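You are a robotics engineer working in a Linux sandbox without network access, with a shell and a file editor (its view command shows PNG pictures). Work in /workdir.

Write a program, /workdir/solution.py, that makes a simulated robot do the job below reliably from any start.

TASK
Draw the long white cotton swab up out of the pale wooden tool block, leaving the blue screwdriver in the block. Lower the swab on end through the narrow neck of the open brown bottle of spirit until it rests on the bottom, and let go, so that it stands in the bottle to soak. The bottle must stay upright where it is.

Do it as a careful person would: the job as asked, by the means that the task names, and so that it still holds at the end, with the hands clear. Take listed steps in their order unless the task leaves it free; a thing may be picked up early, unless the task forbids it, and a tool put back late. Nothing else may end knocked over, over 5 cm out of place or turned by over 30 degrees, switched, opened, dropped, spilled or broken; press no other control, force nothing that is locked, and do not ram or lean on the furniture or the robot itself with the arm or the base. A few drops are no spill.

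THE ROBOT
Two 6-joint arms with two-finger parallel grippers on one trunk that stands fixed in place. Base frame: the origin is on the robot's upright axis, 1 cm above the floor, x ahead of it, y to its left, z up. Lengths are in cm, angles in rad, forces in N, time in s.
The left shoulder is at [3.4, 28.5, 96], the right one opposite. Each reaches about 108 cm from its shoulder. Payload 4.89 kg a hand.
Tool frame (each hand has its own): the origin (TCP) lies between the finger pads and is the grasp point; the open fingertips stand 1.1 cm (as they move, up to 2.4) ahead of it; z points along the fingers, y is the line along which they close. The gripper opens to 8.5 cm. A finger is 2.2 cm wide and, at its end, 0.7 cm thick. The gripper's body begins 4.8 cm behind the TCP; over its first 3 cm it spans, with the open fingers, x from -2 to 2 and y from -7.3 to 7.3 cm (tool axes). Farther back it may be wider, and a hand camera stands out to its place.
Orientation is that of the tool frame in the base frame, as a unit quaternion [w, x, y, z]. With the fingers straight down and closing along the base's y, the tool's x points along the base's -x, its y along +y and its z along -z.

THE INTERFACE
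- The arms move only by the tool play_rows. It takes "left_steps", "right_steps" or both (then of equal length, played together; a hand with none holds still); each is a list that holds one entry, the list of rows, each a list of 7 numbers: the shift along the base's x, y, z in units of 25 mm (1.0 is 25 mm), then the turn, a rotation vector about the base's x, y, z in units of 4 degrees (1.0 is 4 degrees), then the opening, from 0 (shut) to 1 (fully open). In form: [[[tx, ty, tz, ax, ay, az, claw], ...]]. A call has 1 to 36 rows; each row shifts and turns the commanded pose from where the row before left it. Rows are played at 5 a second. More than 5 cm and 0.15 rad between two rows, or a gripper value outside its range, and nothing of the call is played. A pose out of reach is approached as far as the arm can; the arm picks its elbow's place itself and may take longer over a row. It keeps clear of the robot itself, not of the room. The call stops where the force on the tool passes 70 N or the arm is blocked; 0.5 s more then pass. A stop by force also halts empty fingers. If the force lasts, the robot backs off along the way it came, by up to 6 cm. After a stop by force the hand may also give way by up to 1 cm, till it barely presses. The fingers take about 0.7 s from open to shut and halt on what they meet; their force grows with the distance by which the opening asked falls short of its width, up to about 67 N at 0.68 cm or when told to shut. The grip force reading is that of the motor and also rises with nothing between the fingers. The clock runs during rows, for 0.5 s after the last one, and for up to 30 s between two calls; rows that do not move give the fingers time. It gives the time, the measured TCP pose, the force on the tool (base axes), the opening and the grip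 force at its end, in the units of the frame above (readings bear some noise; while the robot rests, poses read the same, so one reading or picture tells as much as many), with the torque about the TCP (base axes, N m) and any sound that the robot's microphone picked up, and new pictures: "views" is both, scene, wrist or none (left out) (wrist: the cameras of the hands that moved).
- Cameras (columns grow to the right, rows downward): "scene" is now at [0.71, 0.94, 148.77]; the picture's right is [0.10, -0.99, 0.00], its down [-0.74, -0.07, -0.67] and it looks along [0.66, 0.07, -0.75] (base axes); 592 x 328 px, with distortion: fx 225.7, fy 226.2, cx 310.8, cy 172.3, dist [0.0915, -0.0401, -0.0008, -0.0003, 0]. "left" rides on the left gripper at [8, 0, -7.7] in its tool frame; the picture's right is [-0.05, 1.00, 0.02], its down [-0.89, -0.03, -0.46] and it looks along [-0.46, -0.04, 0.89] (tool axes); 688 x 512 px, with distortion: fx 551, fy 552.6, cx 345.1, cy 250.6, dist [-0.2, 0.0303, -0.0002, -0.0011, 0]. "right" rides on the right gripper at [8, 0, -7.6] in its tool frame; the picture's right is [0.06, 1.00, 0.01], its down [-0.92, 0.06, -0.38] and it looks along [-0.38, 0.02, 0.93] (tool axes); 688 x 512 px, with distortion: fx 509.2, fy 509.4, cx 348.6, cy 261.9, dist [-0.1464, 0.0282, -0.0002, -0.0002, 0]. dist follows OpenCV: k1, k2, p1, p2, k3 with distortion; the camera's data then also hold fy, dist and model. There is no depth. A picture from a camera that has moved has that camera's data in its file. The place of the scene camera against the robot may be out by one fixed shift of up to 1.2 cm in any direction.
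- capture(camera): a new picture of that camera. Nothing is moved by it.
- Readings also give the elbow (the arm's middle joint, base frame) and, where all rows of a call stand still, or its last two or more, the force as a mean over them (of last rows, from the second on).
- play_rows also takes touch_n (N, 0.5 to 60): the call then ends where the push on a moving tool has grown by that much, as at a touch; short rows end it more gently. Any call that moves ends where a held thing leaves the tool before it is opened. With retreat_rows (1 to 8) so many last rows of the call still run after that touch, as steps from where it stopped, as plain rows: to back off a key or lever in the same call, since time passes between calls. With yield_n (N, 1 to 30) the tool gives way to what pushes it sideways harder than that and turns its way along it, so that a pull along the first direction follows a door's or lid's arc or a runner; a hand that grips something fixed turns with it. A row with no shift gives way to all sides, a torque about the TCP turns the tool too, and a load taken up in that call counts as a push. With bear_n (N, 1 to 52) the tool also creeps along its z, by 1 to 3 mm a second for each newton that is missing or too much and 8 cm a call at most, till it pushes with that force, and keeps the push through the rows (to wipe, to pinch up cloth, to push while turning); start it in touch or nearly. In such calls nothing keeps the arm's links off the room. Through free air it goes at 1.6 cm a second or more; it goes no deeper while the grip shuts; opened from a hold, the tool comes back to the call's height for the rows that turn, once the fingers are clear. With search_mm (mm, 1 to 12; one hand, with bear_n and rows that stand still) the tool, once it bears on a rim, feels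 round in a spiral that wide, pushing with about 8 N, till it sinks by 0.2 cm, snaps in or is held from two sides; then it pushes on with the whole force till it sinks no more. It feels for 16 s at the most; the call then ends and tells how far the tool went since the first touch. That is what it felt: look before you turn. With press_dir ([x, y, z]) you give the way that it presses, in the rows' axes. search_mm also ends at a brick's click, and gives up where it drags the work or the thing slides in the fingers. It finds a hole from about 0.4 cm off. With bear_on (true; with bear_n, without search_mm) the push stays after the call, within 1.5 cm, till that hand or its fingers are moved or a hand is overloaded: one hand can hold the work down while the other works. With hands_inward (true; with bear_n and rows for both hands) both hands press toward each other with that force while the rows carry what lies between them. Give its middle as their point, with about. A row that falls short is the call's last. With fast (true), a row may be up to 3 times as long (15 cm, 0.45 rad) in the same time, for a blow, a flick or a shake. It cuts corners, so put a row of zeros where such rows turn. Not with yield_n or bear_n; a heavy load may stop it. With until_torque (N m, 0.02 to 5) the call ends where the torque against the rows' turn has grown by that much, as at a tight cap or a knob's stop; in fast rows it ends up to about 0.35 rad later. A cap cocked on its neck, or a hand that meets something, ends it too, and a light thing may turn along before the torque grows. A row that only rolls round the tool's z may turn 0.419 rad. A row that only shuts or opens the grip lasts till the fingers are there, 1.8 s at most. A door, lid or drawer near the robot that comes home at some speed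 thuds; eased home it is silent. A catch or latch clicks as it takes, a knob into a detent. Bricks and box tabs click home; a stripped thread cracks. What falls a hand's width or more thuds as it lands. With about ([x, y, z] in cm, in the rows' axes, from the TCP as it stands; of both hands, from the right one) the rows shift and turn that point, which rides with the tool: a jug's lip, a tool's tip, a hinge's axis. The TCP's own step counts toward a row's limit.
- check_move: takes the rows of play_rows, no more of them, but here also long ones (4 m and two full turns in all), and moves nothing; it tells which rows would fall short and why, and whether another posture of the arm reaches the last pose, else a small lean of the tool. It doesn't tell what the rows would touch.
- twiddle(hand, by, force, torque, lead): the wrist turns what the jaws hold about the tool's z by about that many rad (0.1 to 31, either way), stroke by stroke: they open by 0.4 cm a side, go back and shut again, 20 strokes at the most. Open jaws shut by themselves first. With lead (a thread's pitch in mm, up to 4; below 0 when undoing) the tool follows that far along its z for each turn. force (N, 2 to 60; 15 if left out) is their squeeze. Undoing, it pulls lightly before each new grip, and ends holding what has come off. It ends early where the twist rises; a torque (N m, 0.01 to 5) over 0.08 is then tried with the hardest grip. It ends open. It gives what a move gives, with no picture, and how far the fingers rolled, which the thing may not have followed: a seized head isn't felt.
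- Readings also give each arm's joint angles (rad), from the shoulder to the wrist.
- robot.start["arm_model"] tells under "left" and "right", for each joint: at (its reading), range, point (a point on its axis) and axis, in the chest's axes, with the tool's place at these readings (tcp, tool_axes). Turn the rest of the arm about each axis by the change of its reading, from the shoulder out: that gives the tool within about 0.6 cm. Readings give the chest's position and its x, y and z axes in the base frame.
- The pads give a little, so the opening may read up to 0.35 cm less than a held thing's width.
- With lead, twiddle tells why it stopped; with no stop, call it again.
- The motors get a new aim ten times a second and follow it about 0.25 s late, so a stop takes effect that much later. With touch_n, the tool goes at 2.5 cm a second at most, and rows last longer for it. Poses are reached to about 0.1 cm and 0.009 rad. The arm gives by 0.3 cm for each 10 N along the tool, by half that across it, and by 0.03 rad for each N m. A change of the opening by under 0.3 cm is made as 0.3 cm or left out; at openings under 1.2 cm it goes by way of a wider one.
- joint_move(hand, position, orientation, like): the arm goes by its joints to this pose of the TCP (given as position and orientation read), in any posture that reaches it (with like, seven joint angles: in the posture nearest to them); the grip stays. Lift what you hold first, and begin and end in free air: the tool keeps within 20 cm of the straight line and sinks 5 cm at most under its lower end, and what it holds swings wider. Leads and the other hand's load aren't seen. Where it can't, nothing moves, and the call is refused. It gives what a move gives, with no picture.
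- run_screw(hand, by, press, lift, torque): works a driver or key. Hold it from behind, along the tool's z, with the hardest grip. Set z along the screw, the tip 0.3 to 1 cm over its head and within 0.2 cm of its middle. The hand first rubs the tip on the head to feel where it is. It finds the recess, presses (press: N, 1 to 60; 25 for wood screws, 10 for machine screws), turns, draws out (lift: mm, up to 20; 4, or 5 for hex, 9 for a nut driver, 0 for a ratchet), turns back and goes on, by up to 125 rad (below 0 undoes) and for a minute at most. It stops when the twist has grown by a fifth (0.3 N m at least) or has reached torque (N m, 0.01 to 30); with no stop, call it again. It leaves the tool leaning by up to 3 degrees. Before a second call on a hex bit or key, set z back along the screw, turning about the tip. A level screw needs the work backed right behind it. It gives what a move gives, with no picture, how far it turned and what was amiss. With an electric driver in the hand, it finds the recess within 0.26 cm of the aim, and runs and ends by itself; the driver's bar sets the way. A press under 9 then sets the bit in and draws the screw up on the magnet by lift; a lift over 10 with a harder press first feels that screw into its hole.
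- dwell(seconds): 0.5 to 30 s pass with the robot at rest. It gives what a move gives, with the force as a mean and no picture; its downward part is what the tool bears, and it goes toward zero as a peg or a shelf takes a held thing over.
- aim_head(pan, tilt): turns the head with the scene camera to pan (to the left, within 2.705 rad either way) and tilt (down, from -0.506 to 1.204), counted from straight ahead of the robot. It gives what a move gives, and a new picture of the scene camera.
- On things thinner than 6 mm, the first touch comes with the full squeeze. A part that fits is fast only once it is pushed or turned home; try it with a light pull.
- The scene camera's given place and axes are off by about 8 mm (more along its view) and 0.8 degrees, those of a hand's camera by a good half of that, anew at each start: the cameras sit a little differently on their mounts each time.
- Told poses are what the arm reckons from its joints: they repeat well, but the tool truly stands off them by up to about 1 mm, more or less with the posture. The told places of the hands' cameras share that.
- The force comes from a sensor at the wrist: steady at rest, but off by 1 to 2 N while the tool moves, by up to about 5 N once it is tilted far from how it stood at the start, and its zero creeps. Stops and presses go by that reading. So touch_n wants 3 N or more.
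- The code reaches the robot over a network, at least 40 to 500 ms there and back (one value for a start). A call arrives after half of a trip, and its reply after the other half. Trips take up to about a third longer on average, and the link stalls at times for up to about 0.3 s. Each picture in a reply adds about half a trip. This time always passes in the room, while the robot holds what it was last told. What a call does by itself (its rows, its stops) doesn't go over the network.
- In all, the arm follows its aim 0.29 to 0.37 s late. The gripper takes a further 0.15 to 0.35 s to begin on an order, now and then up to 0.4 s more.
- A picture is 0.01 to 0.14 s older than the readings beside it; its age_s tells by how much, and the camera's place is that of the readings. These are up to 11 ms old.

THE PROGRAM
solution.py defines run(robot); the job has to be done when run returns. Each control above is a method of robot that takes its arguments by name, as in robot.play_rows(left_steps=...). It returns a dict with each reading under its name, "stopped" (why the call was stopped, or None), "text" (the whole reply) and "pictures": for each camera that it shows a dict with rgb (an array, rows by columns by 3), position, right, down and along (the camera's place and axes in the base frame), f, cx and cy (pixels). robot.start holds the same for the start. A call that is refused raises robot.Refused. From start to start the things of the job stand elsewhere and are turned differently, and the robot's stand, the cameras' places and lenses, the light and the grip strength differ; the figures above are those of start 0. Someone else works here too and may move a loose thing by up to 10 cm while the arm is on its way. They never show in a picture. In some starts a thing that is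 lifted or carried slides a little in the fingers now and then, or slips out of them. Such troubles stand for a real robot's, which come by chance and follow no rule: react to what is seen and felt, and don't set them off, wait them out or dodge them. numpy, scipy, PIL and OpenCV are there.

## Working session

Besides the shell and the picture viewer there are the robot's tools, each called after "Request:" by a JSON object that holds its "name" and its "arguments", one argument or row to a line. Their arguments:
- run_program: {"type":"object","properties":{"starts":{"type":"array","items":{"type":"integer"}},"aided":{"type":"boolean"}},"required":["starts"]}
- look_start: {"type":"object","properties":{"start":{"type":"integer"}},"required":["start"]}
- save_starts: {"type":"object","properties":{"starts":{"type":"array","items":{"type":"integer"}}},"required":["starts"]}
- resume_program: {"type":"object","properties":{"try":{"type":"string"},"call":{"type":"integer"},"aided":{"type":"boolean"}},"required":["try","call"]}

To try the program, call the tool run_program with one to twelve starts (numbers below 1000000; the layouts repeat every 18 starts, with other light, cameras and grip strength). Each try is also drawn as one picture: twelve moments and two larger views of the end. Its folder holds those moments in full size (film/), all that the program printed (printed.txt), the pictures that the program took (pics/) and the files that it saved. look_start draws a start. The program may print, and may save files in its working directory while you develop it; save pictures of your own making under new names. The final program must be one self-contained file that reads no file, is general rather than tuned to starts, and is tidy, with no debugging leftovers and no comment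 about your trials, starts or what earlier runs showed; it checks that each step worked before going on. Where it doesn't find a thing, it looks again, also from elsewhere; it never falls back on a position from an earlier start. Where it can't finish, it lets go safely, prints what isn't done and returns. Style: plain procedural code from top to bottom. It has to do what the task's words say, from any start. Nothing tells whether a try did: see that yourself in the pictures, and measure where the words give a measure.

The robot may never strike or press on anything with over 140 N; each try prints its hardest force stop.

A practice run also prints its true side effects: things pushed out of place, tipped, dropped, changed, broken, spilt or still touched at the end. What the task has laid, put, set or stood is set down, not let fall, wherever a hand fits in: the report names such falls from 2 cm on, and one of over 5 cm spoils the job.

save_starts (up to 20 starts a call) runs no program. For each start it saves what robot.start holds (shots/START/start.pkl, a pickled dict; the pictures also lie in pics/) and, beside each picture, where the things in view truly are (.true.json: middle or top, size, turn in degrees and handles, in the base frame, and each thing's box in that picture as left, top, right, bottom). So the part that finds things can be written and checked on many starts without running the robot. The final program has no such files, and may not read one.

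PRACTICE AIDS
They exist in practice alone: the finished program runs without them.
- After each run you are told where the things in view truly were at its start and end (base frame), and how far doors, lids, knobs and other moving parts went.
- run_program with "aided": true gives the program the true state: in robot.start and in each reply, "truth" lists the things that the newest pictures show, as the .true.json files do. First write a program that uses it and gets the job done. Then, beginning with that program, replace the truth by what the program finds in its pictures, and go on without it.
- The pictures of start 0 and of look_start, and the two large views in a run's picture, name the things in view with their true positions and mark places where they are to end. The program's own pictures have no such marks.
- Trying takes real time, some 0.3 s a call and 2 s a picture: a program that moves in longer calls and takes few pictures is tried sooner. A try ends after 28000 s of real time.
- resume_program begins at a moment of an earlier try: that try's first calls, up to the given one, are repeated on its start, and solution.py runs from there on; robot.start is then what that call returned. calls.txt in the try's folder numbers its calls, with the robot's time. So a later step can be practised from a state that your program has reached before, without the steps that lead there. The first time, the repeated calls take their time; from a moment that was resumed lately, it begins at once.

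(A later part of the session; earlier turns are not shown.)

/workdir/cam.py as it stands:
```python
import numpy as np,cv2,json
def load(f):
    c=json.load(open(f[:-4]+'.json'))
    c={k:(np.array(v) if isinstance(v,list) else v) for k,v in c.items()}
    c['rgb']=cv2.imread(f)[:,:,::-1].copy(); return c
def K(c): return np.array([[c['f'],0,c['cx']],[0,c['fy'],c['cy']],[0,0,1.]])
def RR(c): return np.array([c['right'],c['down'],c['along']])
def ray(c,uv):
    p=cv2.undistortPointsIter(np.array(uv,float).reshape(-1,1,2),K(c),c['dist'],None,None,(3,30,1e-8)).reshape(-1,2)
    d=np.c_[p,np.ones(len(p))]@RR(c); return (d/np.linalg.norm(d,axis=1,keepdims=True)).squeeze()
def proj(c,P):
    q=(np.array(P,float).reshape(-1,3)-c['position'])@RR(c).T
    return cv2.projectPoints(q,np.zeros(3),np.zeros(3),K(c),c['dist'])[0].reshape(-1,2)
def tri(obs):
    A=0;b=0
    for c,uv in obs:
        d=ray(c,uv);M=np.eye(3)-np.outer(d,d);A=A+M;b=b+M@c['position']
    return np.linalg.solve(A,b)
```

```bash
cd /workdir && cat src/40_bottle.py src/50_swab.py
```

```text
# ---------------------------------------------------------------- seeing the bottle

BOTTLE_HEIGHT = 12.6
# Radius over depth below the mouth, both as fractions of the bottle's height.
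BOTTLE_DEPTH = [0.0, 0.14, 0.141, 0.165, 0.166, 0.18, 0.345, 1.0]
BOTTLE_RADIUS = [0.089, 0.089, 0.118, 0.118, 0.089, 0.095, 0.196, 0.196]


def bottle_outline(eye):
    """Outline points and outward normals of a bottle of height 1 with its mouth at the origin."""
    depths = np.union1d(np.linspace(0, 1, 51), BOTTLE_DEPTH)
    radii = np.interp(depths, BOTTLE_DEPTH, BOTTLE_RADIUS)
    toward = unit(eye * [1, 1, 0])
    sideways = np.cross(UP, toward)
    spots = []
    for depth in np.r_[0.01:0.13:0.02, 0.2:0.5:0.025, 0.5:0.97:0.06]:
        lower, radius, upper = np.interp(depth + np.array([0.005, 0, -0.005]), BOTTLE_DEPTH, BOTTLE_RADIUS)
        cosine = (radius + (upper - lower) / 0.01 * (eye[2] + depth)) / (eye @ toward)
        if abs(cosine) < 1:
            spots += [(depth, radius, sign * np.arccos(cosine)) for sign in (-1, 1)]
    for depth, count in ((0.0, 28), (BOTTLE_DEPTH[2], 28), (BOTTLE_DEPTH[6], 28), (1.0, 20)):
        radius = np.interp(depth, BOTTLE_DEPTH, BOTTLE_RADIUS)
        spots += [(depth, radius, angle) for angle in np.arange(count) * 2 * np.pi / count]
    depth, radius, angle = np.array(spots).T
    outward = np.outer(np.cos(angle), toward) + np.outer(np.sin(angle), sideways)
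    points = outward * radius[:, None] - np.outer(depth, UP)
    share = (eye[2] + depths) / (eye[2] + depth[:, None])
    crossing = eye[:2] + share[..., None] * (points - eye)[:, None, :2]
    free = (np.linalg.norm(crossing, axis=-1) - radii).min(1) > -0.004
    normals = unit(np.cross(np.cross(UP, outward), points - eye))
    normals *= np.sign((normals * outward).sum(1))[:, None]
    return points[free], normals[free]


def fit_bottle(view, mouth, height):
    """The mouth's place that lays the outline on the picture's edges, and the share that then fits."""
    share = 0.0
    for reach in (6, 4, 2):
        points, normals = bottle_outline((view.position - mouth) / height)
        points = points * height
        pixels = project(view, mouth + points)
        across = unit(project(view, mouth + points + 0.05 * normals) - pixels)
        offsets = np.arange(-reach - 1, reach + 1.01, 0.25)
        probes = pixels[:, None] + offsets[:, None] * across[:, None]
        seen = sample(view.sight, probes).min(1) > 0.99
        if seen.sum() < 20:
            return mouth, 0.0
        colours = np.exp(sample(view.tone, probes[seen]))
        step = (colours[:, 8:] - colours[:, :-8]) / colours.mean(1, keepdims=True)
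        glass = points[seen, 2] > -0.5 * height
        edge = np.where(glass[:, None], step[..., 1:].mean(-1), np.abs(step).mean(-1))
        found = pixels[seen] + offsets[4:-4][edge.argmax(1), None] * across[seen]
        weight = np.clip(edge.max(1) / 0.15, 0, 1) * np.where(glass, 1, 0.5)

        def misfit(place):
            return ((project(view, place + points[seen]) - found) * across[seen]).sum(1)

        mouth = least_squares(lambda place: np.r_[weight * misfit(place), 0.5 * (place - mouth)],
                              mouth, loss="cauchy", f_scale=0.7).x
        slack = 0.6 + 0.04 * view.focal[0] / np.linalg.norm(mouth - view.position)
        share = np.mean(((np.abs(misfit(mouth)) < slack) & (edge.max(1) > 0.06))[glass])
    return mouth, share


def bottles_in(view, table):
    """Amber bottles that stand on the table in one picture, each with its mouth, height and fit."""
    rows, columns = view.sight.shape
    pixels = np.stack(np.meshgrid(np.arange(0, columns, 3.0), np.arange(0, rows, 3.0)), -1)
    mouths = at_height(view, rays(view, pixels), table + BOTTLE_HEIGHT)
    cool = np.where(view.sight > 0, blur(view.tone[..., 1:].mean(-1), 1.0), 0)
    scores = np.zeros(pixels.shape[:2])
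    for row, column in product(range(0, scores.shape[0], 16), range(0, scores.shape[1], 16)):
        tile = np.s_[row:row + 16, column:column + 16]
        eye = view.position - mouths[tile].mean((0, 1))
        if np.linalg.norm(eye) > 110:
            continue
        points, normals = bottle_outline(eye / BOTTLE_HEIGHT)
        glass = points[:, 2] > -0.5
        points, normals = mouths[tile][:, :, None] + points[glass] * BOTTLE_HEIGHT, normals[glass]
        outside, inside = (sample(cool, project(view, points + gap * normals)) for gap in (0.4, -0.4))
        scores[tile] = (np.tanh((outside - inside) / 0.25) * (np.minimum(outside, inside) > BLACK)).mean(-1)
    peaks = (scores == ndimage.maximum_filter(scores, 11)) & (scores > 0.4)
    found = []
    for mouth in mouths[peaks][np.argsort(-scores[peaks])[:5]]:
        mouth, share = fit_bottle(view, mouth, BOTTLE_HEIGHT)
        neck = mouth + np.array(list(product((-0.6, 0, 0.6), (-0.6, 0, 0.6), (0, -0.6))))
        amber = np.median(sample(view.tone, project(view, neck)) @ [1, 0, -1])
        scale = (table - view.position[2]) / (mouth[2] - BOTTLE_HEIGHT - view.position[2])
        if share > 0.68 and amber > 0.8 and 0.75 < scale < 1.25:
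            found.append(SimpleNamespace(view=view, mouth=view.position + scale * (mouth - view.position),
                                         height=scale * BOTTLE_HEIGHT, share=share))
    return found


def mouth_near(view, mouth, height):
    """Where this picture shows the mouth that is expected at mouth, or None."""
    spacing = 0.15 + 0.008 * np.linalg.norm(mouth - view.position)
    fits = [fit_bottle(view, mouth + view.axes[:, :2] @ offset, height)
            for offset in product((0, -spacing, spacing), repeat=2)]
    found, share = max(fits, key=lambda fit: fit[1])
    return found if share > 0.55 else None


# ---------------------------------------------------------------- seeing the swab

HEAD_MIDDLE = 0.6       # from the swab's cotton end to where the cotton is thickest
HEAD_RADIUS = 0.23
STICK_RADIUS = 0.12


def white_heads(view, distance, axes):
    """Pixels and scores of small white blobs that could be a cotton head along one of the axes.

    distance gives, for viewing directions, how far off the head is expected.
    """
    white = np.ascontiguousarray(view.tone.min(-1))
    size = max(0.8, 0.7 * HEAD_RADIUS * view.focal[0] / distance(view.axes[:, 2]))
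    response = (blur(white, size) - blur(white, 2.5 * size)) * view.sight
    pixels = np.argwhere((response == ndimage.maximum_filter(response, 5)) & (response > 0.02))[:, ::-1]
    if not len(pixels):
        return np.zeros((0, 2)), np.zeros(0)
    directions = rays(view, pixels)
    centres = view.position + directions * np.reshape(distance(directions), (-1, 1))
    scores = np.zeros(len(pixels))
    for axis in axes:
        side = unit(np.cross(axis, directions))
        onward = np.cross(directions, side)
        inside = [0.15 * axis, -0.3 * axis, 0.1 * side, -0.1 * side]
        outside = [k * axis + sign * 0.6 * side for k in (0.3, -0.2, -0.8) for sign in (-1, 1)]
        beyond = [HEAD_MIDDLE * axis + 0.55 * onward + k * side for k in (-0.3, -0.15, 0, 0.15, 0.3)]
        inside, outside, beyond = (np.sort([sample(white, project(view, centres + offset)) for offset in offsets], 0)
                                   for offsets in (inside, outside, beyond))
        scores = np.maximum(scores, inside[1] - np.maximum(outside[-2], beyond[-1]))
    tint = np.ptp(sample(view.tone, pixels), axis=-1)
    good = (scores > 0.06) & (tint < 0.5) & (sample(white, pixels) > np.median(white))
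    return pixels[good].astype(float), np.tanh(scores[good] / 0.3)


def head_places(views, heights, axes):
    """Places at the given heights where several views agree on a white head, the likeliest first."""
    spots = []
    for view in views:
        drop = view.position[2] - np.mean(heights)
        spots.append(white_heads(view, lambda d: drop / np.maximum(-d[..., 2], 0.3), axes))
    places = []
    for view, (pixels, _) in zip(views, spots):
        for pixel in pixels:
            points = at_height(view, rays(view, pixel), heights)
            support = []
            for other, (other_pixels, scores) in zip(views, spots):
                apart = np.linalg.norm(project(other, points)[:, None] - other_pixels, axis=-1)
                slack = 2.5 if other.arm is view.arm else 11.0
                support.append((scores * np.exp(-(apart / slack) ** 2)).max(1, initial=0))
            support = np.array(support)
            best = support.sum(0).argmax()
            if (support[:, best] > 0.15).sum() >= 3:
                places.append((support[:, best].sum(), points[best]))
    distinct = []
    for score, point in sorted(places, key=lambda place: -place[0]):
        if all(np.linalg.norm(point - other) > 2 for _, other in distinct):
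            distinct.append((score, point))
    return distinct


def stick_line(view, top, axis, length, slack):
    """The stick that runs down from about top, against axis, as one picture shows it.

    slack is how far to the side it may be at the top and after length. The result has the plane through
    camera and stick (normal), its clarity from 0 to 1, and a point on the ray to each end that is in sight.
    """
    side = unit(np.cross(axis, top - view.position))
    grain = 0.04
    along = np.arange(-1.0, length + 4.0, 0.1)
    half = int((max(slack) * 1.5 + 0.6) / grain)
    spine = top - np.outer(along, axis)
    pixel = np.linalg.norm(spine - view.position, axis=1)[:, None, None] / view.focal[0]
    strip = spine[:, None] + np.outer(np.arange(-half, half + 1) * grain, side)
    near, far = np.maximum(STICK_RADIUS - 1.3 * pixel, 0), STICK_RADIUS + 1.7 * pixel
    probes = [project(view, strip + offset * side) for offset in (-far, -near, near, far)]
    seen = np.minimum(sample(view.sight, probes[0]), sample(view.sight, probes[3])) > 0.99
    a, b, c, d = (ndimage.gaussian_filter1d(sample(view.tone, probe), 1.2, axis=0) for probe in probes)
    ab, bc, cd, ad = (np.linalg.norm(step, axis=-1) for step in (a - b, b - c, c - d, a - d))
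    ridge = np.tanh(np.minimum(np.sqrt(ab * cd), (ab + bc + cd - ad) / 2) / 0.35) * seen

    def columns(at_top, at_end, places):
        offsets = at_top + (at_end - at_top) * places / length
        return np.rint(offsets / grain + half).astype(int).clip(0, 2 * half)

    rows = np.flatnonzero((along > 1.9) & (along < length))
    lines = np.array(list(product(*(np.arange(-room, room + 0.01, grain) for room in slack))))
    sums = ridge[rows, columns(lines[:, :1], lines[:, 1:], along[rows])].sum(1)
    close = (sums >= 0.9 * sums.max()) & (np.abs(lines - lines[sums.argmax()]).max(1) < 0.3)
    at_top, at_end = lines[close].mean(0)
    line = spine + np.outer(at_top + (at_end - at_top) * along / length, side)
    on_line = np.arange(len(along)), columns(at_top, at_end, along)
    ridge, seen = ridge[on_line], seen[on_line]
    stick = SimpleNamespace(view=view, normal=unit(np.cross(line[0] - view.position, line[-1] - line[0])),
                            clarity=ridge[rows].sum() / max(seen[rows].sum(), 25), top=top, end=None)
    last = rows[0] + np.cumsum(ridge[rows[0]:] - 0.5 * stick.clarity).argmax()
    if last + 6 < len(along) and seen[last:last + 6].all():
        stick.end = line[last]
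    return stick


def standing_swab(views, points, table):
    """The cotton end of a swab that stands free above something low, such as the block, or None."""
    found = [(1.0, None)]
    for support, head in head_places(views, table + np.arange(11, 19, 0.25), [UP]):
        apart, height = np.linalg.norm(points[:, :2] - head[:2], axis=1), points[:, 2] - table
        crowd = (apart > 2.2) & (apart < 5.5) & (points[:, 2] > head[2] - 1)
        under = height[apart < 3]
        if 12.5 < head[2] - table < 18 and crowd.sum() < 40 and len(under) > 30 and np.median(under) > 2.5:
            top = head + HEAD_MIDDLE * UP
            clarity = sorted(stick_line(view, top, UP, 8, (0.6, 2.0)).clarity for view in views)[-2]
            found.append((support * clarity ** 2, top))
    return max(found, key=lambda entry: entry[0])[1]


def head_fits(view, tops, axis):
    """How well, up to 1, the picture shows a white cotton head that ends at each of tops."""
    gaze = tops.mean((0, 1)) - view.position
    side = unit(np.cross(axis, gaze))
    onward = np.cross(unit(gaze), side)
    gap = max(0.07, 1.3 * np.linalg.norm(gaze) / view.focal[0])
    cap = [np.cos(angle) * onward + np.sin(angle) * side for angle in np.linspace(-1.1, 1.1, 5)]
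    outline = [(0.17 * (normal - axis), normal) for normal in cap]
    outline += [(sign * radius * side - depth * axis, sign * side) for sign in (-1, 1)
                for depth, radius in ((0.3, 0.2), (HEAD_MIDDLE, HEAD_RADIUS), (0.9, 0.22), (1.2, 0.19))]
    inside, outside = (np.array([sample(view.tone, project(view, tops + point + sign * gap * normal))
                                 for point, normal in outline]) for sign in (-1, 1))
    edges = np.tanh((inside.min(-1) - outside.min(-1)) / 0.2) * (outside.min(-1) > BLACK)
    return edges.mean(0) - np.maximum(np.ptp(inside, axis=-1) - 0.3, 0).mean(0)


def heads_near(view, top, axis, slack):
    """Score, end and axis of each cotton head that this picture may show within slack of top."""
    steps = np.arange(-slack, slack + 0.01, 0.06)
    offsets = np.stack(np.meshgrid(steps, steps), -1) @ view.axes[:, :2].T
    side = unit(np.cross(axis, top - view.position))
    axes = [unit(axis + lean * side) for lean in (-0.13, 0, 0.13)]
    fits = np.array([head_fits(view, top + offsets, each) for each in axes])
    scores = fits.max(0)
    peaks = np.argwhere((scores == ndimage.maximum_filter(scores, 9)) & (scores > 0.6))
    return [(scores[i, j], top + offsets[i, j], axes[fits[:, i, j].argmax()]) for i, j in peaks]


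def swab_near(view, swab):
    """The stick of the swab as this picture shows it close to where it is expected, or None."""
    found = [(0.2, None)]
    for score, top, axis in heads_near(view, swab.top, swab.axis, 2.0):
        stick = stick_line(view, top, axis, 10, (0.12, 1.8))
        found.append((score * stick.clarity / (1 + 0.2 * np.sum((top - swab.top) ** 2)), stick))
    return max(found, key=lambda entry: entry[0])[1]


def swab_between(sticks):
    """Cotton end and axis of the swab in three pictures, and by how much any one differs from the others."""
    lines = [(stick.view.position, stick.top) for stick in sticks]
    normals = np.array([stick.normal for stick in sticks])
    axis = np.linalg.svd(normals)[2][-1]
    misfits = [20 * np.abs(normals @ axis).max()]
    for index, (eye, seen) in enumerate(lines):
        expected = meeting_point(lines[:index] + lines[index + 1:])[0]
        misfits.append(np.linalg.norm(np.cross(expected - eye, unit(seen - eye))))
    return meeting_point(lines)[0], axis, max(misfits)
```

```bash
cd /workdir && cat src/60_arms.py src/70_steps.py; cat build.sh devtail.py
```

```text
# ---------------------------------------------------------------- the arms

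def describe_arm(start, hand):
    """Link lengths and camera mount of one arm, and what the program keeps track of for it."""
    model = start["arm_model"][hand]
    points, axes = np.array(model["point"]), np.array(model["axis"])
    flat = points - np.outer((points - points[0]) @ axes[1], axes[1])
    position, tool = pose_of(start, hand)
    camera = start["pictures"][hand]
    gaze = tool.T @ camera["along"]
    return SimpleNamespace(
        hand=hand, base=points[0] + start["chest position"],
        upper=np.linalg.norm(flat[3] - flat[0]), fore=np.linalg.norm(flat[4] - flat[3]),
        side=(points[6] - points[0]) @ axes[1], wrist=abs((points[6] - points[5]) @ axes[5]),
        tool=abs((model["tcp"] - points[5]) @ axes[6]),
        eye=tool.T @ (camera["position"] - position), pitch=np.arctan2(-gaze[0], gaze[2]),
        camera_error=np.zeros(3), claw=1.0, held=None)


def arm_shape(arm, pose):
    """Spheres that cover the arm, its hand and a held swab in this pose, and the reach left to spare."""
    position, axes = pose
    centre = position - arm.tool * axes[:, 2]
    span = max(np.linalg.norm((centre - arm.base)[:2]), abs(arm.side))
    across = heading(azimuth_of(centre - arm.base) - np.arcsin(arm.side / span) + np.pi / 2)
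    link = unit(np.cross(axes[:, 2], across))
    knuckle = centre - arm.wrist * link
    wrist = knuckle - arm.side * across
    stretch = np.linalg.norm(wrist - arm.base)
    spare = min(arm.upper + arm.fore - 1.2 - stretch, stretch - 25, span - 25)
    if abs(axes[:, 2] @ across) > 0.85 or axes[:, 0] @ link > 0.93:
        spare = -1.0
    rise = np.arccos(np.clip((arm.upper ** 2 + stretch ** 2 - arm.fore ** 2) / (2 * arm.upper * stretch), -1, 1))
    elbow = arm.base + arm.upper * turn(-rise * across) @ unit(wrist - arm.base)
    half = 4.25 * arm.claw
    finger = np.array([[0, half + 0.3, finger_reach(2 * half) - 1.2, 1.2], [0, half + 0.9, -1.4, 1.5],
                       [0, 2.4 + 0.7 * half, -4.0, 2.2], [0, 4.2 + 0.2 * half, -6.5, 2.3]])
    hand = [finger, finger * [1, -1, 1, 1], [[*arm.eye, 3.0], [5, 0, -10, 3.2], [0, 0, -8, 3.6]]]
    if arm.held is not None:
        hand.append(rod(arm.held.top, arm.held.end, 0.3, 10))
    hand = np.concatenate(hand)
    hand[:, :3] = position + hand[:, :3] @ axes.T
    return np.concatenate([
        hand, rod(position - 12 * axes[:, 2], centre - 2 * axes[:, 2], 4.6, 5),
        rod(centre, knuckle - 2 * link, 4.6, 4), rod(knuckle, wrist + 0.2 * (wrist - knuckle), 4.6, 5),
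        rod(wrist, elbow, 5.0, 10)]), spare


def current(job, arm):
    return pose_of(job.reading, arm.hand)


def partner(job, arm):
    return next(other for other in job.arms if other is not arm)


def holder(job):
    return next((arm for arm in job.arms if arm.held is not None), None)


def partner_shape(job, arm):
    other = partner(job, arm)
    return arm_shape(other, current(job, other))[0]


def held_ends(arm, pose):
    """Where the upper and the lower end of the held swab are with the tool in this pose."""
    return pose[0] + np.array([arm.held.top, arm.held.end]) @ pose[1].T


def room_at(job, arm, poses, others=None):
    """The least gap to the things on the table and to other spheres, and the least reach to spare."""
    shapes = [arm_shape(arm, pose) for pose in poses]
    spare = min(spare for _, spare in shapes)
    if spare < 0:
        return -np.inf, spare
    spheres = np.concatenate([spheres for spheres, _ in shapes])
    gap = gap_to_columns(spheres, job.columns)
    return (gap if others is None else min(gap, gap_between(spheres, others) - 3)), spare


def holds_something(job, arm):
    return 0.08 < job.reading[arm.hand + "_opening"] < 0.8


def play(job, moves, step=3.0, **options):
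    """Moves each (arm, pose) of moves on a straight line, by step cm a row. Tells whether all arrived."""
    changes = [pose_change(current(job, arm), pose) for arm, pose in moves]
    count = int(max(max(np.linalg.norm(shift), 25 * np.linalg.norm(rotvec)) for shift, rotvec in changes) / step) + 1
    for done in range(0, count, 34):
        steps = {}
        for (arm, _), (shift, rotvec) in zip(moves, changes):
            row = np.r_[shift / count / 2.5, np.degrees(rotvec) / count / 4, arm.claw].tolist()
            steps[arm.hand + "_steps"] = [[row] * min(34, count - done) + [[0] * 6 + [arm.claw]] * 2]
        job.reading = job.robot.play_rows(**steps, **options)
        if holder(job) is not None and not holds_something(job, holder(job)):
            holder(job).held = None
            raise Setback("the swab slipped out of the fingers")
        if job.reading["stopped"]:
            return False
    return all(np.linalg.norm(current(job, arm)[0] - pose[0]) < 0.6 for arm, pose in moves)


def set_claw(job, arm, claw):
    arm.claw = claw
    job.reading = job.robot.play_rows(**{arm.hand + "_steps": [[[0] * 6 + [claw]] * 4]})


def route(job, arm, goal):
    """Poses that lead to the goal within reach, clear of the things on the table and of the other arm."""
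    start = current(job, arm)
    others = partner_shape(job, arm)
    tightest_end = min(room_at(job, arm, [pose], others)[0] for pose in (start, goal))
    middle = (start[0] + goal[0]) / 2, turn(pose_change(start, goal)[1] / 2) @ start[1]
    outward = heading(azimuth_of(middle[0] - arm.base))
    level = max(start[0][2], goal[0][2])
    ways = [[goal]]
    for lift, back, aside in product((0, 4, 8, 13, 18), (0, 6, 13, 22, 32), (0, -14, 14)):
        first, between, last = (shifted(pose, (level + lift - pose[0][2]) * UP - back * outward)
                                for pose in (start, middle, goal))
        between = shifted(between, aside * np.cross(UP, outward))
        ways += [[between, goal], [first, between, goal], [between, last, goal], [first, between, last, goal]]
    ways.sort(key=lambda way: sum(np.linalg.norm(b[0] - a[0]) + 1 for a, b in zip([start] + way, way)))
    best, best_gap = None, min(1.0, max(tightest_end, -1) - 0.3)
    for way in ways:
        gap = np.inf
        for a, b in zip([start] + way, way):
            gap = min(gap, room_at(job, arm, poses_between(a, b, 2.0), others)[0])
            if gap <= best_gap:
                break
        if gap > best_gap:
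            best, best_gap = way, gap
            if gap >= min(3.5, max(tightest_end, 0) - 0.3):
                break
    return best


def travel(job, arm, goal, views="none"):
    """Takes the hand to the goal through free air."""
    way = route(job, arm, goal)
    if way is None:
        raise Setback(f"there is no free way for the {arm.hand} hand")
    for pose in way:
        step = 3.0 if arm.held is None else 2.0
        if not play(job, [(arm, pose)], step, views=views if pose is goal else "none"):
            raise Setback(f"the {arm.hand} hand was held up on its way")


def park(job, arm):
    """Draws the hand up and back to its own side."""
    azimuth = job.bearing + np.sign(arm.base[1]) * 0.05
    position = arm.base * [1, 1, 0] + 50 * heading(azimuth) + arm.side * heading(azimuth + np.pi / 2)
    travel(job, arm, (position + (job.table + 44) * UP, tool_axes(azimuth, 0.15)))


# ---------------------------------------------------------------- aiming the hands' cameras

def look_pose(arm, eye, target):
    """The tool's pose with which its camera looks from eye at target."""
    gaze = target - eye
    axes = tool_axes(azimuth_of(gaze), np.arctan2(np.hypot(*gaze[:2]), -gaze[2]) - arm.pitch)
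    return eye - axes @ arm.eye, axes


def viewpoints(job, arm, target, distances, others):
    """Free poses from which the camera looks at target; merit rates distance, slant, room and a clear sight."""
    ahead = azimuth_of(target - arm.base)
    screens = cut_down(job.columns, target, 4.5, 0)
    found = []
    for swing, slant, distance in product(np.linspace(-0.7, 0.7, 11), np.linspace(0.45, 1.2, 6), distances):
        if distance * np.sin(slant) * abs(np.sin(swing)) > 22:
            continue
        eye = target + distance * (np.cos(slant) * UP - np.sin(slant) * heading(ahead + swing))
        past_swab = 0 if arm.held is None else 0.05 * UP - np.copysign(0.2, swing) * heading(ahead + swing + np.pi / 2)
        pose = look_pose(arm, eye, target + distance * (0.08 * UP + past_swab))
        gap, spare = room_at(job, arm, [pose], others)
        if gap > 2.5 and spare > 0.5 and (arm.held is None or held_ends(arm, pose)[1, 2] > job.mouth[2] + 2):
            sight = rod(eye, target - 2 * UP, 0.0, 30)
            clear = min(gap_to_columns(sight, screens), gap_between(sight[:18], others), 2)
            merit = 2 * clear + min(gap, 6) / 6 - abs(slant - 0.95) - 1.5 * np.log(distance)
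            found.append(SimpleNamespace(pose=pose, azimuth=ahead + swing, merit=merit))
    return found


def views_around(job, arm, target, distances):
    """Yields up to six pictures of target, each taken well to the side of those before it."""
    options = viewpoints(job, arm, target, distances, partner_shape(job, arm))
    azimuths = []
    while options and len(azimuths) < 6:
        sides = np.array(azimuths or [np.mean([option.azimuth for option in options])])
        merits = [option.merit + 3 * min(0.9, np.abs(option.azimuth - sides).min()) for option in options]
        best = options.pop(np.argmax(merits))
        azimuths.append(best.azimuth)
        travel(job, arm, best.pose, views="wrist")
        yield make_view(arm, job.reading)


def both_views(job):
    play(job, [(arm, current(job, arm)) for arm in job.arms], views="wrist")
    return [make_view(arm, job.reading) for arm in job.arms]


def calibrate_cameras(job):
    """Finds how each camera sits on its hand from the sight of the open and the half shut fingers."""
    for arm in job.arms:
        arm.claw = 0.35
    for view in both_views(job):
        view.arm.camera_error = camera_error([make_view(view.arm, job.robot.start), view])


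# ---------------------------------------------------------------- looking the table over

def stereo_views(job, focus):
    """Three pictures of the table around focus from each hand, taken a few centimetres apart."""
    ahead = heading(azimuth_of(focus))
    poses = []
    for arm in job.arms:
        aside = np.sign(arm.base[1]) * np.cross(UP, ahead)
        eye, target = focus - 41 * ahead + 18 * aside + 52 * UP, focus + 5 * aside
        home = arm.base * [1, 1, 0] + 45 * heading(azimuth_of(focus - arm.base)) + (focus[2] + 46) * UP
        options = (look_pose(arm, place, target) for place in np.linspace(eye, home, 30))
        poses.append(next((pose for pose in options if arm_shape(arm, pose)[1] > 3), look_pose(arm, home, target)))
    order = 1 if azimuth_of(focus) > azimuth_of(sum(current(job, arm)[0] for arm in job.arms)) else -1
    views = {}
    for arm, pose in list(zip(job.arms, poses))[::order]:
        travel(job, arm, pose, views="wrist")
        views[arm.hand] = [make_view(arm, job.reading)]
    for axis in (0, 1):
        moves = [(arm, shifted(pose, 4 * views[arm.hand][0].axes[:, axis] * (-1 if axis else np.sign(arm.base[1]))))
                 for arm, pose in zip(job.arms, poses)]
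        play(job, moves, step=1.5, views="wrist")
        for arm in job.arms:
            views[arm.hand].append(make_view(arm, job.reading))
    return [views[arm.hand] for arm in job.arms]


def note_bottle(job, mouth):
    """Records where the bottle's mouth is, and its body among the obstacles."""
    if job.mouth is not None:
        job.columns = cut_down(job.columns, job.mouth, 4.5, 0)
    job.mouth = mouth
    body = [mouth + 2 * heading(angle) - 4.5 * UP for angle in np.arange(0, 6.2, 0.5)]
    job.columns = np.concatenate([cut_down(job.columns, mouth, 4.5, 0), body, [mouth]])


def survey(job):
    """Maps the table and finds the bottle and, unless it is held, the swab, looking farther afield if need be."""
    for arm in job.arms:
        arm.claw = 1.0 if arm.held is None else 0.0
    ahead = heading(job.bearing)
    foci = [(92 + far) * ahead + aside * np.cross(UP, ahead)
            for far, aside in ((0, 0), (4, -26), (-4, 16), (-14, -8), (10, -8))]
    points, sightings, swab, visited = np.zeros((0, 3)), [], None, []
    while foci and len(visited) < 6:
        visited.append(foci.pop(0))
        triples = stereo_views(job, visited[-1] + job.table * UP)
        views = sum(triples, [])
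        points = np.concatenate([points] + [stereo_points(triple) for triple in triples])
        job.table = table_height(points, job.table) or job.table
        job.columns, job.mouth = obstacle_columns(points, job.table), None
        seen = [bottle for view in views for bottle in bottles_in(view, job.table)]
        groups = [[b for b in seen if np.linalg.norm(b.mouth - a.mouth) < 2.5] for a in seen]
        if any(len(group) > 1 for group in groups):
            sightings = max(groups, key=lambda group: sum(bottle.share for bottle in group))
        top = None if holder(job) else standing_swab(views, points, job.table)
        if top is not None:
            swab = SimpleNamespace(top=top, axis=UP)
        if sightings:
            note_bottle(job, np.median([bottle.mouth for bottle in sightings], axis=0))
            job.bottle_height = np.median([bottle.height for bottle in sightings])
        if sightings and (swab or holder(job)):
            places = np.array([job.mouth, swab.top] if swab else [job.mouth]) * [1, 1, 0]
            foci = [place for place in places if cdist([place], visited).min() > 30]
            if not foci:
                job.bearing = azimuth_of(places.sum(0))
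                return swab
    raise Setback("the swab was not found" if sightings else "the bottle was not found")


# ---------------------------------------------------------------- taking the swab

HOVER = 2.5             # height of the swab's lower end over the mouth before it goes in
CLAW_AROUND_SWAB = 0.4


def planned_hold(tilt, length):
    """Both ends, in the tool frame, of a swab whose head is gripped near the fingertips."""
    axis = tool_axes(0, tilt).T @ UP
    top = np.array([0.1, 0.0, 1.4]) + HEAD_MIDDLE * axis
    return SimpleNamespace(top=top, end=top - length * axis)


def hold_pose(held, end, axis, azimuth):
    """The tool's pose that puts the held swab's lower end at end, with the swab along axis."""
    level = tool_axes(0, 0)
    axes = turn_between(UP, axis) @ turn(azimuth * UP) @ turn_between(level @ unit(held.top - held.end), UP) @ level
    return end - axes @ held.end, axes


def best_azimuth(job, arm, held, stations):
    """Merit and azimuth of the best way to turn the hand while the swab passes stations (end, axis)."""
    ahead = azimuth_of(stations[0][0] - arm.base)
    bare = SimpleNamespace(**{**vars(arm), "held": None, "claw": CLAW_AROUND_SWAB})
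    around = SimpleNamespace(columns=cut_down(job.columns, stations[0][0], 4.0, job.table + 4))
    options = [(-np.inf, ahead)]
    for swing in np.linspace(-0.9, 0.9, 13):
< truncated lines 307-331 >
...x(plans, key=lambda plan: plan.merit)
    if plan.merit == -np.inf:
        raise Setback("neither hand has room to take the swab to the bottle")
    return plan


def measure_swab(job, arm, swab):
    """The swab's cotton end and axis from close pictures, taken from three sides."""
    sticks = []
    for taken, view in enumerate(views_around(job, arm, swab.top - 4 * swab.axis, (23, 27, 32, 38))):
        stick = swab_near(view, swab)
        if stick is not None:
            for pair in combinations(sticks, 2):
                top, axis, misfit = swab_between([*pair, stick])
                if misfit < 0.4:
                    return SimpleNamespace(top=top, axis=axis * np.sign(axis @ swab.axis))
            sticks.append(stick)
        elif taken - len(sticks) >= 2:
            break
    raise Setback("the swab was not seen clearly from close by")


def take_swab(job, swab):
    """Grips the swab by its upper end and draws it up out of the block. Gives the arm that holds it."""
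    arm = plan_grip(job, job.arms, swab).arm
    park(job, partner(job, arm))
    swab = measure_swab(job, arm, swab)
    job.plan = plan_grip(job, [arm], swab)
    above, grip, upright, raised = job.plan.poses
    arm.claw = CLAW_AROUND_SWAB
    travel(job, arm, above, views="wrist")
    if not heads_near(make_view(arm, job.reading), swab.top, swab.axis, 0.6):
        raise Setback("the swab is no longer where it was seen")
    job.columns = cut_down(job.columns, swab.top, 3.5, job.table + 4)
    job.way_out = arm, above
    if not play(job, [(arm, grip)], step=0.5, touch_n=6):
        raise Setback("the fingers met something beside the swab")
    set_claw(job, arm, 0.0)
    if not holds_something(job, arm):
        raise Setback("the fingers missed the swab")
    arm.held = job.plan.held
    if not (play(job, [(arm, upright)], step=0.6) and play(job, [(arm, raised)], step=1.0)):
        raise Setback("the swab did not come free")
    job.way_out = None
    return arm


# ---------------------------------------------------------------- standing it in the bottle

def measure_bottle(job, arm):
    """Finds the bottle's mouth anew in close pictures, taken from two sides."""
    for _ in range(2):
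        seen = []
        for view in views_around(job, arm, job.mouth - 2 * UP, (26, 30, 35, 42)):
            for bottle in bottles_in(view, job.mouth[2] - job.bottle_height):
                for earlier in seen:
                    mouth, misfit = meeting_point([(each.view.position, each.mouth) for each in (earlier, bottle)])
                    cosine = unit(mouth - view.position) @ unit(mouth - earlier.view.position)
                    if cosine < 0.975 and misfit < 0.25 and np.linalg.norm(mouth - bottle.mouth) < 2.5:
                        note_bottle(job, mouth)
                        return
                seen.append(bottle)
        if not seen:
            break
        note_bottle(job, seen[-1].mouth)
    raise Setback("the bottle was not seen clearly from close by")


def post_watcher(job, arm, azimuth, shunned):
    """Sets the free hand's camera to watch swab and bottle from the side, away from shunned places."""
    watcher = partner(job, arm)
    poses = [hold_pose(arm.held, *station, azimuth) for station in bottle_stations(job)]
    others = np.concatenate([arm_shape(arm, pose)[0] for pose in poses])
    options = viewpoints(job, watcher, job.mouth + 2 * UP, (30, 35, 41, 48, 56, 65, 75, 85, 95), others)
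    if not options:
        raise Setback("the free hand cannot get a sight of the bottle")
    best = max(options, key=lambda option: option.merit + 3 * min(abs(option.azimuth - azimuth), 1.1)
               - sum(np.exp(-np.linalg.norm(option.pose[0] - place) / 8) for place in shunned))
    travel(job, watcher, best.pose)


def measure_hold(job, arm, views, mouths):
    """Fits the held swab's ends and the bottle's mouth to both pictures. Tells whether both show the swab."""
    position, axes = current(job, arm)
    ends = held_ends(arm, (position, axes))
    length = np.linalg.norm(ends[0] - ends[1])
    bare = min(length - 1.5, ends[0, 2] - job.mouth[2] - 1)
    sticks = [stick_line(view, ends[0], (ends[0] - ends[1]) / length, bare,
                         (0.25, 0.05 * bare) if view.arm is arm else (1.5, 0.3 * bare)) for view in views]
    if min(stick.clarity for stick in sticks) < 0.2:
        return False

    def misfit(unknowns):
        shifts = unknowns.reshape(5, 3)
        top, end, mouth = np.vstack([ends, job.mouth]) + shifts[:3]
        errors = [shifts[0] / 0.35, shifts[1] / 3, shifts[2] / 0.2, [(np.linalg.norm(top - end) - length) / 0.3]]
        for stick, seen_mouth, shift in zip(sticks, mouths, shifts[3:]):
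            eye = stick.view.position
            errors += [shift / (0.008 * np.linalg.norm(top - eye)), ([top, end] - eye - shift) @ stick.normal / 0.05]
            if stick.end is not None and ends[1, 2] > job.mouth[2]:
                errors.append(np.arctan(np.cross(end - eye - shift, unit(stick.end - eye)) / 0.3))
            if seen_mouth is not None:
                errors.append(np.cross(mouth - eye - shift, unit(seen_mouth - eye)) / 0.07)
        return np.concatenate(errors)

    shifts = least_squares(misfit, np.zeros(15)).x.reshape(5, 3)
    arm.held = SimpleNamespace(top=arm.held.top + shifts[0] @ axes, end=arm.held.end + shifts[1] @ axes)
    job.mouth = job.mouth + shifts[2]
    return True


def off_centre(job, arm):
    """How far beside the middle of the mouth the line of the held swab passes."""
    top, end = held_ends(arm, current(job, arm))
    return np.linalg.norm(np.cross(job.mouth - end, unit(top - end)))


def centre_over_mouth(job, arm, azimuth):
    """Brings the swab upright over the mouth. Tells whether the pictures confirm that it is there."""
    for _ in range(5):
        views = both_views(job)
        mouths = [mouth_near(view, job.mouth, job.bottle_height) for view in views]
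        moved = all(mouth is None for mouth in mouths) and any(bottles_in(view, job.table) for view in views)
        if moved or not measure_hold(job, arm, views, mouths):
            return False
        over = hold_pose(arm.held, job.mouth + HOVER * UP, UP, azimuth)
        if off_centre(job, arm) < 0.5 and np.linalg.norm(over[0] - current(job, arm)[0]) < 1.2:
            return True
        travel(job, arm, over)
    return False


def enter_neck(job, arm, azimuth):
    """Lowers the swab's end through the neck. Tells whether it went in; if not, it is raised again."""
    over = hold_pose(arm.held, job.mouth + HOVER * UP, UP, azimuth)
    job.way_out = arm, over
    play(job, [(arm, shifted(over, -1.0 * UP))], step=0.5)
    if play(job, [(arm, shifted(over, -(HOVER + 0.55 * job.bottle_height) * UP))], step=0.3, touch_n=4):
        views = both_views(job)
        mouths = [mouth_near(view, job.mouth, job.bottle_height) for view in views]
        if any(mouth is not None for mouth in mouths) and measure_hold(job, arm, views, mouths):
            if off_centre(job, arm) < 0.95:
                return True
    play(job, [(arm, over)], step=1.0)
    job.way_out = None
    return False


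def lower_to_bottom(job, arm):
    """Lowers the swab, at the last very slowly, until it is felt to bear on the bottom."""
    position, axes = current(job, arm)
    free = job.reading[arm.hand + "_ft_force"][2]
    bottom = job.mouth[2] - 0.968 * job.bottle_height
    down = held_ends(arm, (position, axes))[1, 2] - bottom
    fingers = min((position + axes @ [x, 0, finger_reach(0)])[2] for x in (-1.1, 1.1)) - job.mouth[2]
    deepest = min(down + 1.5, fingers + 0.2)
    for depth, step in ((down - 1.0, 0.25), (deepest, 0.08), (deepest, 0.08)):
        play(job, [(arm, (position - depth * UP, axes))], step=step, touch_n=3)
        push = job.reading[arm.hand + "_ft_force"][2] - free
        if push > 1.5:
            break
    left = held_ends(arm, current(job, arm))[1, 2] - bottom
    if left > (2.0 if push > 1.5 else 0.7):
        raise Setback("the swab did not reach the bottom")


def let_go(job, arm):
    """Opens the fingers and lifts them off the swab. Gives where its upper end was."""
    pose = current(job, arm)
    top = held_ends(arm, pose)[0]
    arm.held = job.way_out = None
    set_claw(job, arm, 0.5)
    play(job, [(arm, shifted(pose, 7 * UP))], step=1.0)
    job.columns = np.concatenate([job.columns, [top]])
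    return top


def put_back(job, arm):
    """Lowers the held swab where it was taken from, feeling for its hole, and lets go."""
    park(job, partner(job, arm))
    upright, raised = (hold_pose(arm.held, *station, job.plan.azimuth) for station in job.plan.stations[2:])
    travel(job, arm, raised)
    offsets = sorted(product(np.linspace(-1, 1, 7), (0, -0.3, 0.3), [0]), key=lambda o: abs(o[0]) + 2.5 * abs(o[1]))
    for offset in offsets @ turn(job.plan.azimuth * UP).T:
        play(job, [(arm, shifted(upright, offset + 4.2 * UP))], step=1.0)
        if play(job, [(arm, shifted(upright, offset + 0.5 * UP))], step=0.15, touch_n=3):
            break
    let_go(job, arm)


def stand_in_bottle(job, arm):
    """Leads the held swab through the neck, sets it on the bottom and checks that it stays there."""
    watcher, shunned = partner(job, arm), []
    for _ in range(4):
        measure_bottle(job, arm)
        merit, azimuth = best_azimuth(job, arm, arm.held, bottle_stations(job))
        if merit == -np.inf:
            put_back(job, arm)
            raise Setback("with that grip there is no room for the hand over the bottle")
        travel(job, arm, hold_pose(arm.held, job.mouth + HOVER * UP, UP, azimuth))
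        post_watcher(job, arm, azimuth, shunned)
        if centre_over_mouth(job, arm, azimuth) and enter_neck(job, arm, azimuth):
            break
        shunned.append(current(job, watcher)[0])
        park(job, watcher)
    else:
        raise Setback("the swab could not be led into the neck")
    lower_to_bottom(job, arm)
    top = let_go(job, arm)
    if not any(mouth_near(view, job.mouth, job.bottle_height) is not None and heads_near(view, top, UP, 1.8)
               for view in both_views(job)):
        raise Setback("the swab was not seen standing in the bottle")


# ---------------------------------------------------------------- the job

def back_off(job):
    """After a setback, takes the hand out of any tight place."""
    if job.way_out is not None:
        arm, pose = job.way_out
        job.way_out = None
        if arm.held is None:
            set_claw(job, arm, CLAW_AROUND_SWAB)
        play(job, [(arm, pose)], step=1.0)


def soak_swab(job):
    """One attempt at the whole job, from whatever state the last one left."""
    back_off(job)
    swab = survey(job)
    if holder(job):
        stand_in_bottle(job, holder(job))
    elif np.linalg.norm((swab.top - job.mouth)[:2]) > 2.5:
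        stand_in_bottle(job, take_swab(job, swab))


def succeeds(job, step, *arguments):
    try:
        step(job, *arguments)
    except (Setback, job.robot.Refused) as setback:
        print(f"Setback: {setback}.")
        return False
    return True


def run(robot):
    arms = [describe_arm(robot.start, hand) for hand in HANDS]
    middle = np.mean([pose_of(robot.start, hand)[0] for hand in HANDS], axis=0)
    job = SimpleNamespace(robot=robot, reading=robot.start, arms=arms, bearing=azimuth_of(middle),
                          table=middle[2] - 29, columns=np.zeros((1, 3)), mouth=None, bottle_height=None,
                          plan=None, way_out=None)
    play(job, [(arm, shifted(current(job, arm), (middle[2] + 12 - current(job, arm)[0][2]) * UP)) for arm in arms])
    calibrate_cameras(job)
    done = any(succeeds(job, soak_swab) for _ in range(5))
    succeeds(job, back_off)
    if holder(job):
        succeeds(job, put_back, holder(job))
    for arm in arms:
        succeeds(job, park, arm)
    print("The swab stands in the bottle." if done else "Not done: the swab does not stand in the bottle.")
cd /workdir; cat src/*.py > solution.py; [ "$1" = final ] || cat devtail.py >> solution.py; python3 -c "import solution"


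# ==== development wrapper
import pickle as _pk, time as _time, traceback as _tb
_LOG=[]; _NOTES=[]
def _fmt(x):
    if isinstance(x,np.ndarray): return str(np.round(x,2).tolist()) if x.size<10 else f'<{x.shape}>'
    if isinstance(x,(float,np.floating)): return f'{x:.2f}'
    if isinstance(x,SimpleNamespace):
        if hasattr(x,'tone'): return 'view:'+x.arm.hand
        if hasattr(x,'hand'): return x.hand
        return '{'+' '.join(f'{k}={_fmt(v)}' for k,v in vars(x).items() if k not in('poses','normal','stations'))+'}'
    if isinstance(x,(list,tuple)): return '('+', '.join(_fmt(v) for v in x)+')'
    return str(x)
def _note(t): _NOTES.append(f'[{len(_LOG)-1}] {t}')
_STACK=[]
def _trace(name):
    f=globals()[name]
    def g(*a,**k):
        quiet=any(n in('standing_swab','bottles_in','lying_swab','swab_near') for n in _STACK)
        _STACK.append(name)
        try: r=f(*a,**k)
        except Setback as e: _note(f'{name} !! {e}'); raise
        finally: _STACK.pop()
        extra=_fmt(a[1].held) +_fmt(a[0].mouth) if name=='measure_hold' else _fmt((a[0].mouth,a[0].bottle_height,a[0].table)) if name in('survey','measure_bottle') else ''
        if not quiet: _note(f'{name} -> {_fmt(r)} {extra}')
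        if name in('measure_swab','measure_hold','measure_bottle','lower_to_bottom','enter_neck','plan_grip','take_swab'):
            _LOG[-1].setdefault('ev',[]).append((name,dict(vars(r)) if name=='measure_swab' else _fmt(r),a[0].mouth,[(x.hand,dict(vars(x.held))) for x in a[0].arms if x.held is not None]))
        return r
    globals()[name]=g
for _n in 'camera_error swab_near bottles_in mouth_near standing_swab lying_swab survey plan_grip heads_near off_centre put_back stick_line swab_between measure_swab take_swab measure_bottle measure_hold centre_over_mouth enter_neck lower_to_bottom let_go'.split():
    if _n in globals(): _trace(_n)
class _Proxy:
    def __init__(s,r): s._r=r; s.start=r.start; s.Refused=r.Refused; _LOG.append({k:v for k,v in r.start.items() if k!='pictures'})
    def __getattr__(s,n):
        def call(**k):
            r=getattr(s._r,n)(**k)
            e={a:b for a,b in r.items() if a!='pictures'}; e['pics']={c:np.array(p['position']) for c,p in r.get('pictures',{}).items()}; e['in']=list(_STACK); _LOG.append(e)
            known=('clock','left','right','chest','head pan')
            odd=[l for l in r['text'].split('\n') if not l.startswith(known)]
            if r['stopped'] or odd: _note(f"t={r['clock']} STOP {[(r[h+'_opening'],r[h+'_ft_force']) for h in HANDS]} {[o[:130] for o in odd]}")
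            return r
        return call
_run=run
def run(robot):
    t=_time.process_time()
    try: _run(_Proxy(robot))
    except Exception: _note(_tb.format_exc()); raise
    finally:
        _note(f'cpu {_time.process_time()-t:.0f}')
        _pk.dump(_LOG,open('log.pkl','wb')); open('notes.txt','w').write('\n'.join(_NOTES)+'\n')
```

```bash
cd /workdir && ls runs/011_start33/pics | head -40; cat m2.py; cat dev.py; sed -n '/^def best_azimuth/,/^def measure_swab/p' src/70_steps.py
```

```text
000_left.json
000_left.png
000_right.json
000_right.png
000_scene.json
000_scene.png
002_left.json
002_left.png
002_right.json
002_right.png
003_left.json
003_left.png
005_right.json
005_right.png
006_left.json
006_left.png
006_right.json
006_right.png
007_left.json
007_left.png
007_right.json
007_right.png
011_right.json
011_right.png
012_right.json
012_right.png
014_right.json
014_right.png
015_right.json
015_right.png
017_right.json
017_right.png
018_right.json
018_right.png
020_right.json
020_right.png
021_left.json
021_left.png
023_left.json
023_left.png
import sys,cv2,glob
from mont import mont
out,cols,sc=sys.argv[1],int(sys.argv[2]),float(sys.argv[3])
ims=[]
for f in sys.argv[4:]:
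    i=cv2.resize(cv2.imread(f),None,fx=sc,fy=sc,interpolation=cv2.INTER_AREA)
    if 'scene' not in f and 'film' not in f: i=i[::-1,::-1].copy()
    cv2.putText(i,f.replace('runs/','').replace('/pics','')[:-4],(3,12),0,.4,(0,255,0),1); ims.append(i)
cv2.imwrite(out,mont(ims,cols))
import glob,json,pickle,os,time,sys
import cam
for f in sorted(glob.glob('/workdir/src/*.py')): exec(compile(open(f).read(),f,'exec'))
from mont import mont
def load_run(d):
    log=pickle.load(open(d+'/log.pkl','rb'))
    T={}
    for r in log:
        for t in r.get('truth',[]):
            if 'centre' in t: T[t['name']+(str(t['size']) if t['name']=='book' else '')]=t
            elif t['name']=='spirit bottle': T['floor']=t
    return log,T
def survey_views(d,cal=True):
    log,T=load_run(d); V={}
    for h in HANDS:
        arm=SimpleNamespace(hand=h,camera_error=np.zeros(3))
        mk=lambda:[make_view(arm,dict(r,pictures={h:cam.load(f)})) for r,f in zip(log[2:5],sorted(glob.glob(f'{d}/pics/*_{h}.png'))[1:4])]
        if cal:
            f=f'{d}/cal_{h}.npy'
            if not os.path.exists(f): np.save(f,camera_error(mk(),log[2][h+'_opening']))
            arm.camera_error=np.load(f)
        V[h]=mk()
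    return V,T,log
def up(im): return np.ascontiguousarray(np.clip(im,0,255).astype(np.uint8)[::-1,::-1,::-1])
def natural(fs): return sorted(fs,key=lambda f:(f.split('_start')[0],int(f.split('_start')[1].split('/')[0])))
import re
from an import true_swab,R
def all_views(d):
    """[(call index, stack, view, truth dict)] for every hand picture of a run"""
    L=pickle.load(open(d+'/log.pkl','rb'))
    errs=[np.array(eval(l.split('->')[1])) for l in open(d+'/notes.txt') if 'camera_error' in l]
    arms={h:SimpleNamespace(hand=h,camera_error=e) for h,e in zip(HANDS,errs)}
    files={h:sorted(glob.glob(f'{d}/pics/*_{h}.png'))[1:] for h in HANDS}
    out=[];T={}
    for i,r in enumerate(L):
        for t in r.get('truth',[]) if (i==0 or r['pics']) else []:
            if 'centre' in t: T[t['name']]=t
        if i==0: continue
        for h in HANDS:
            if h in r['pics'] and files[h]:
                f=files[h].pop(0)
                out.append(SimpleNamespace(i=i,stack=r['in'],file=f,hand=h,r=r,T=dict(T),get=lambda r=r,h=h,f=f:make_view(arms[h],dict(r,pictures={h:cam.load(f)}))))
    return out
def runs(*ps): return natural(sum((glob.glob(f'/workdir/runs/{p}*') for p in ps),[]))
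class Halt(BaseException): pass
def replay(d,upto):
    """runs the current src on the logged replies; gives the frames' locals when call upto+1 is asked for"""
    L=pickle.load(open(d+'/log.pkl','rb')); files={h:sorted(glob.glob(f'{d}/pics/*_{h}.png')) for h in HANDS}
    class Fake:
        class Refused(Exception): pass
        n=0
        start=dict(L[0],pictures={h:cam.load(files[h].pop(0)) for h in HANDS})
        def __getattr__(s,name):
            def call(**k):
                s.n+=1
                if s.n>upto or s.n>=len(L):
                    f=sys._getframe(1); F={}
                    while f: F.setdefault(f.f_code.co_name,f.f_locals); f=f.f_back
                    raise Halt(F)
                return dict(L[s.n],pictures={h:cam.load(files[h].pop(0)) for h in L[s.n]['pics'] if h in HANDS})
            return call
    try: run(Fake())
    except Halt as e: return e.args[0]
def best_azimuth(job, arm, held, stations):
    """Merit and azimuth of the best way to turn the hand while the swab passes stations (end, axis)."""
    ahead = azimuth_of(stations[0][0] - arm.base)
    bare = SimpleNamespace(**{**vars(arm), "held": None, "claw": CLAW_AROUND_SWAB})
    around = SimpleNamespace(columns=cut_down(job.columns, stations[0][0], 4.0, job.table + 4))
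    options = [(-np.inf, ahead)]
    for swing in np.linspace(-0.9, 0.9, 13):
        gap, spare = room_at(around, bare, [hold_pose(held, *station, ahead + swing) for station in stations])
        if gap > 0.5:
            options.append((2 * np.log(min(gap, 4.5)) + 0.12 * min(spare, 9) - 0.5 * swing ** 2, ahead + swing))
    return max(options)


def bottle_stations(job):
    return [(job.mouth + (HOVER + 0.5) * UP, UP), (job.mouth - job.bottle_height * UP, UP)]


def plan_grip(job, arms, swab):
    """The hand, hold and poses with the most room both at the block and at the bottle."""
    length = (swab.top[2] - job.table - 0.6) / swab.axis[2]
    foot = swab.top - length * swab.axis
    upright = foot + 1.7 * (swab.axis - UP) + 0.4 * UP
    raised = upright + (job.mouth[2] + HOVER + 0.5 - upright[2]) * UP
    stations = [(foot + 5 * swab.axis, swab.axis), (foot, swab.axis), (upright, UP), (raised, UP)]
    plans = []
    for arm, tilt in product(arms, np.radians(np.arange(20, 61, 5))):
        held = planned_hold(tilt, length)
        merit, azimuth = best_azimuth(job, arm, held, stations)
        merit += best_azimuth(job, arm, held, bottle_stations(job))[0] - 2.2 * tilt ** 2
        poses = [hold_pose(held, *station, azimuth) for station in stations]
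        plans.append(SimpleNamespace(merit=merit, arm=arm, held=held, poses=poses, stations=stations, azimuth=azimuth))
    plan = max(plans, key=lambda plan: plan.merit)
    if plan.merit == -np.inf:
        raise Setback("neither hand has room to take the swab to the bottle")
    return plan


def measure_swab(job, arm, swab):
```

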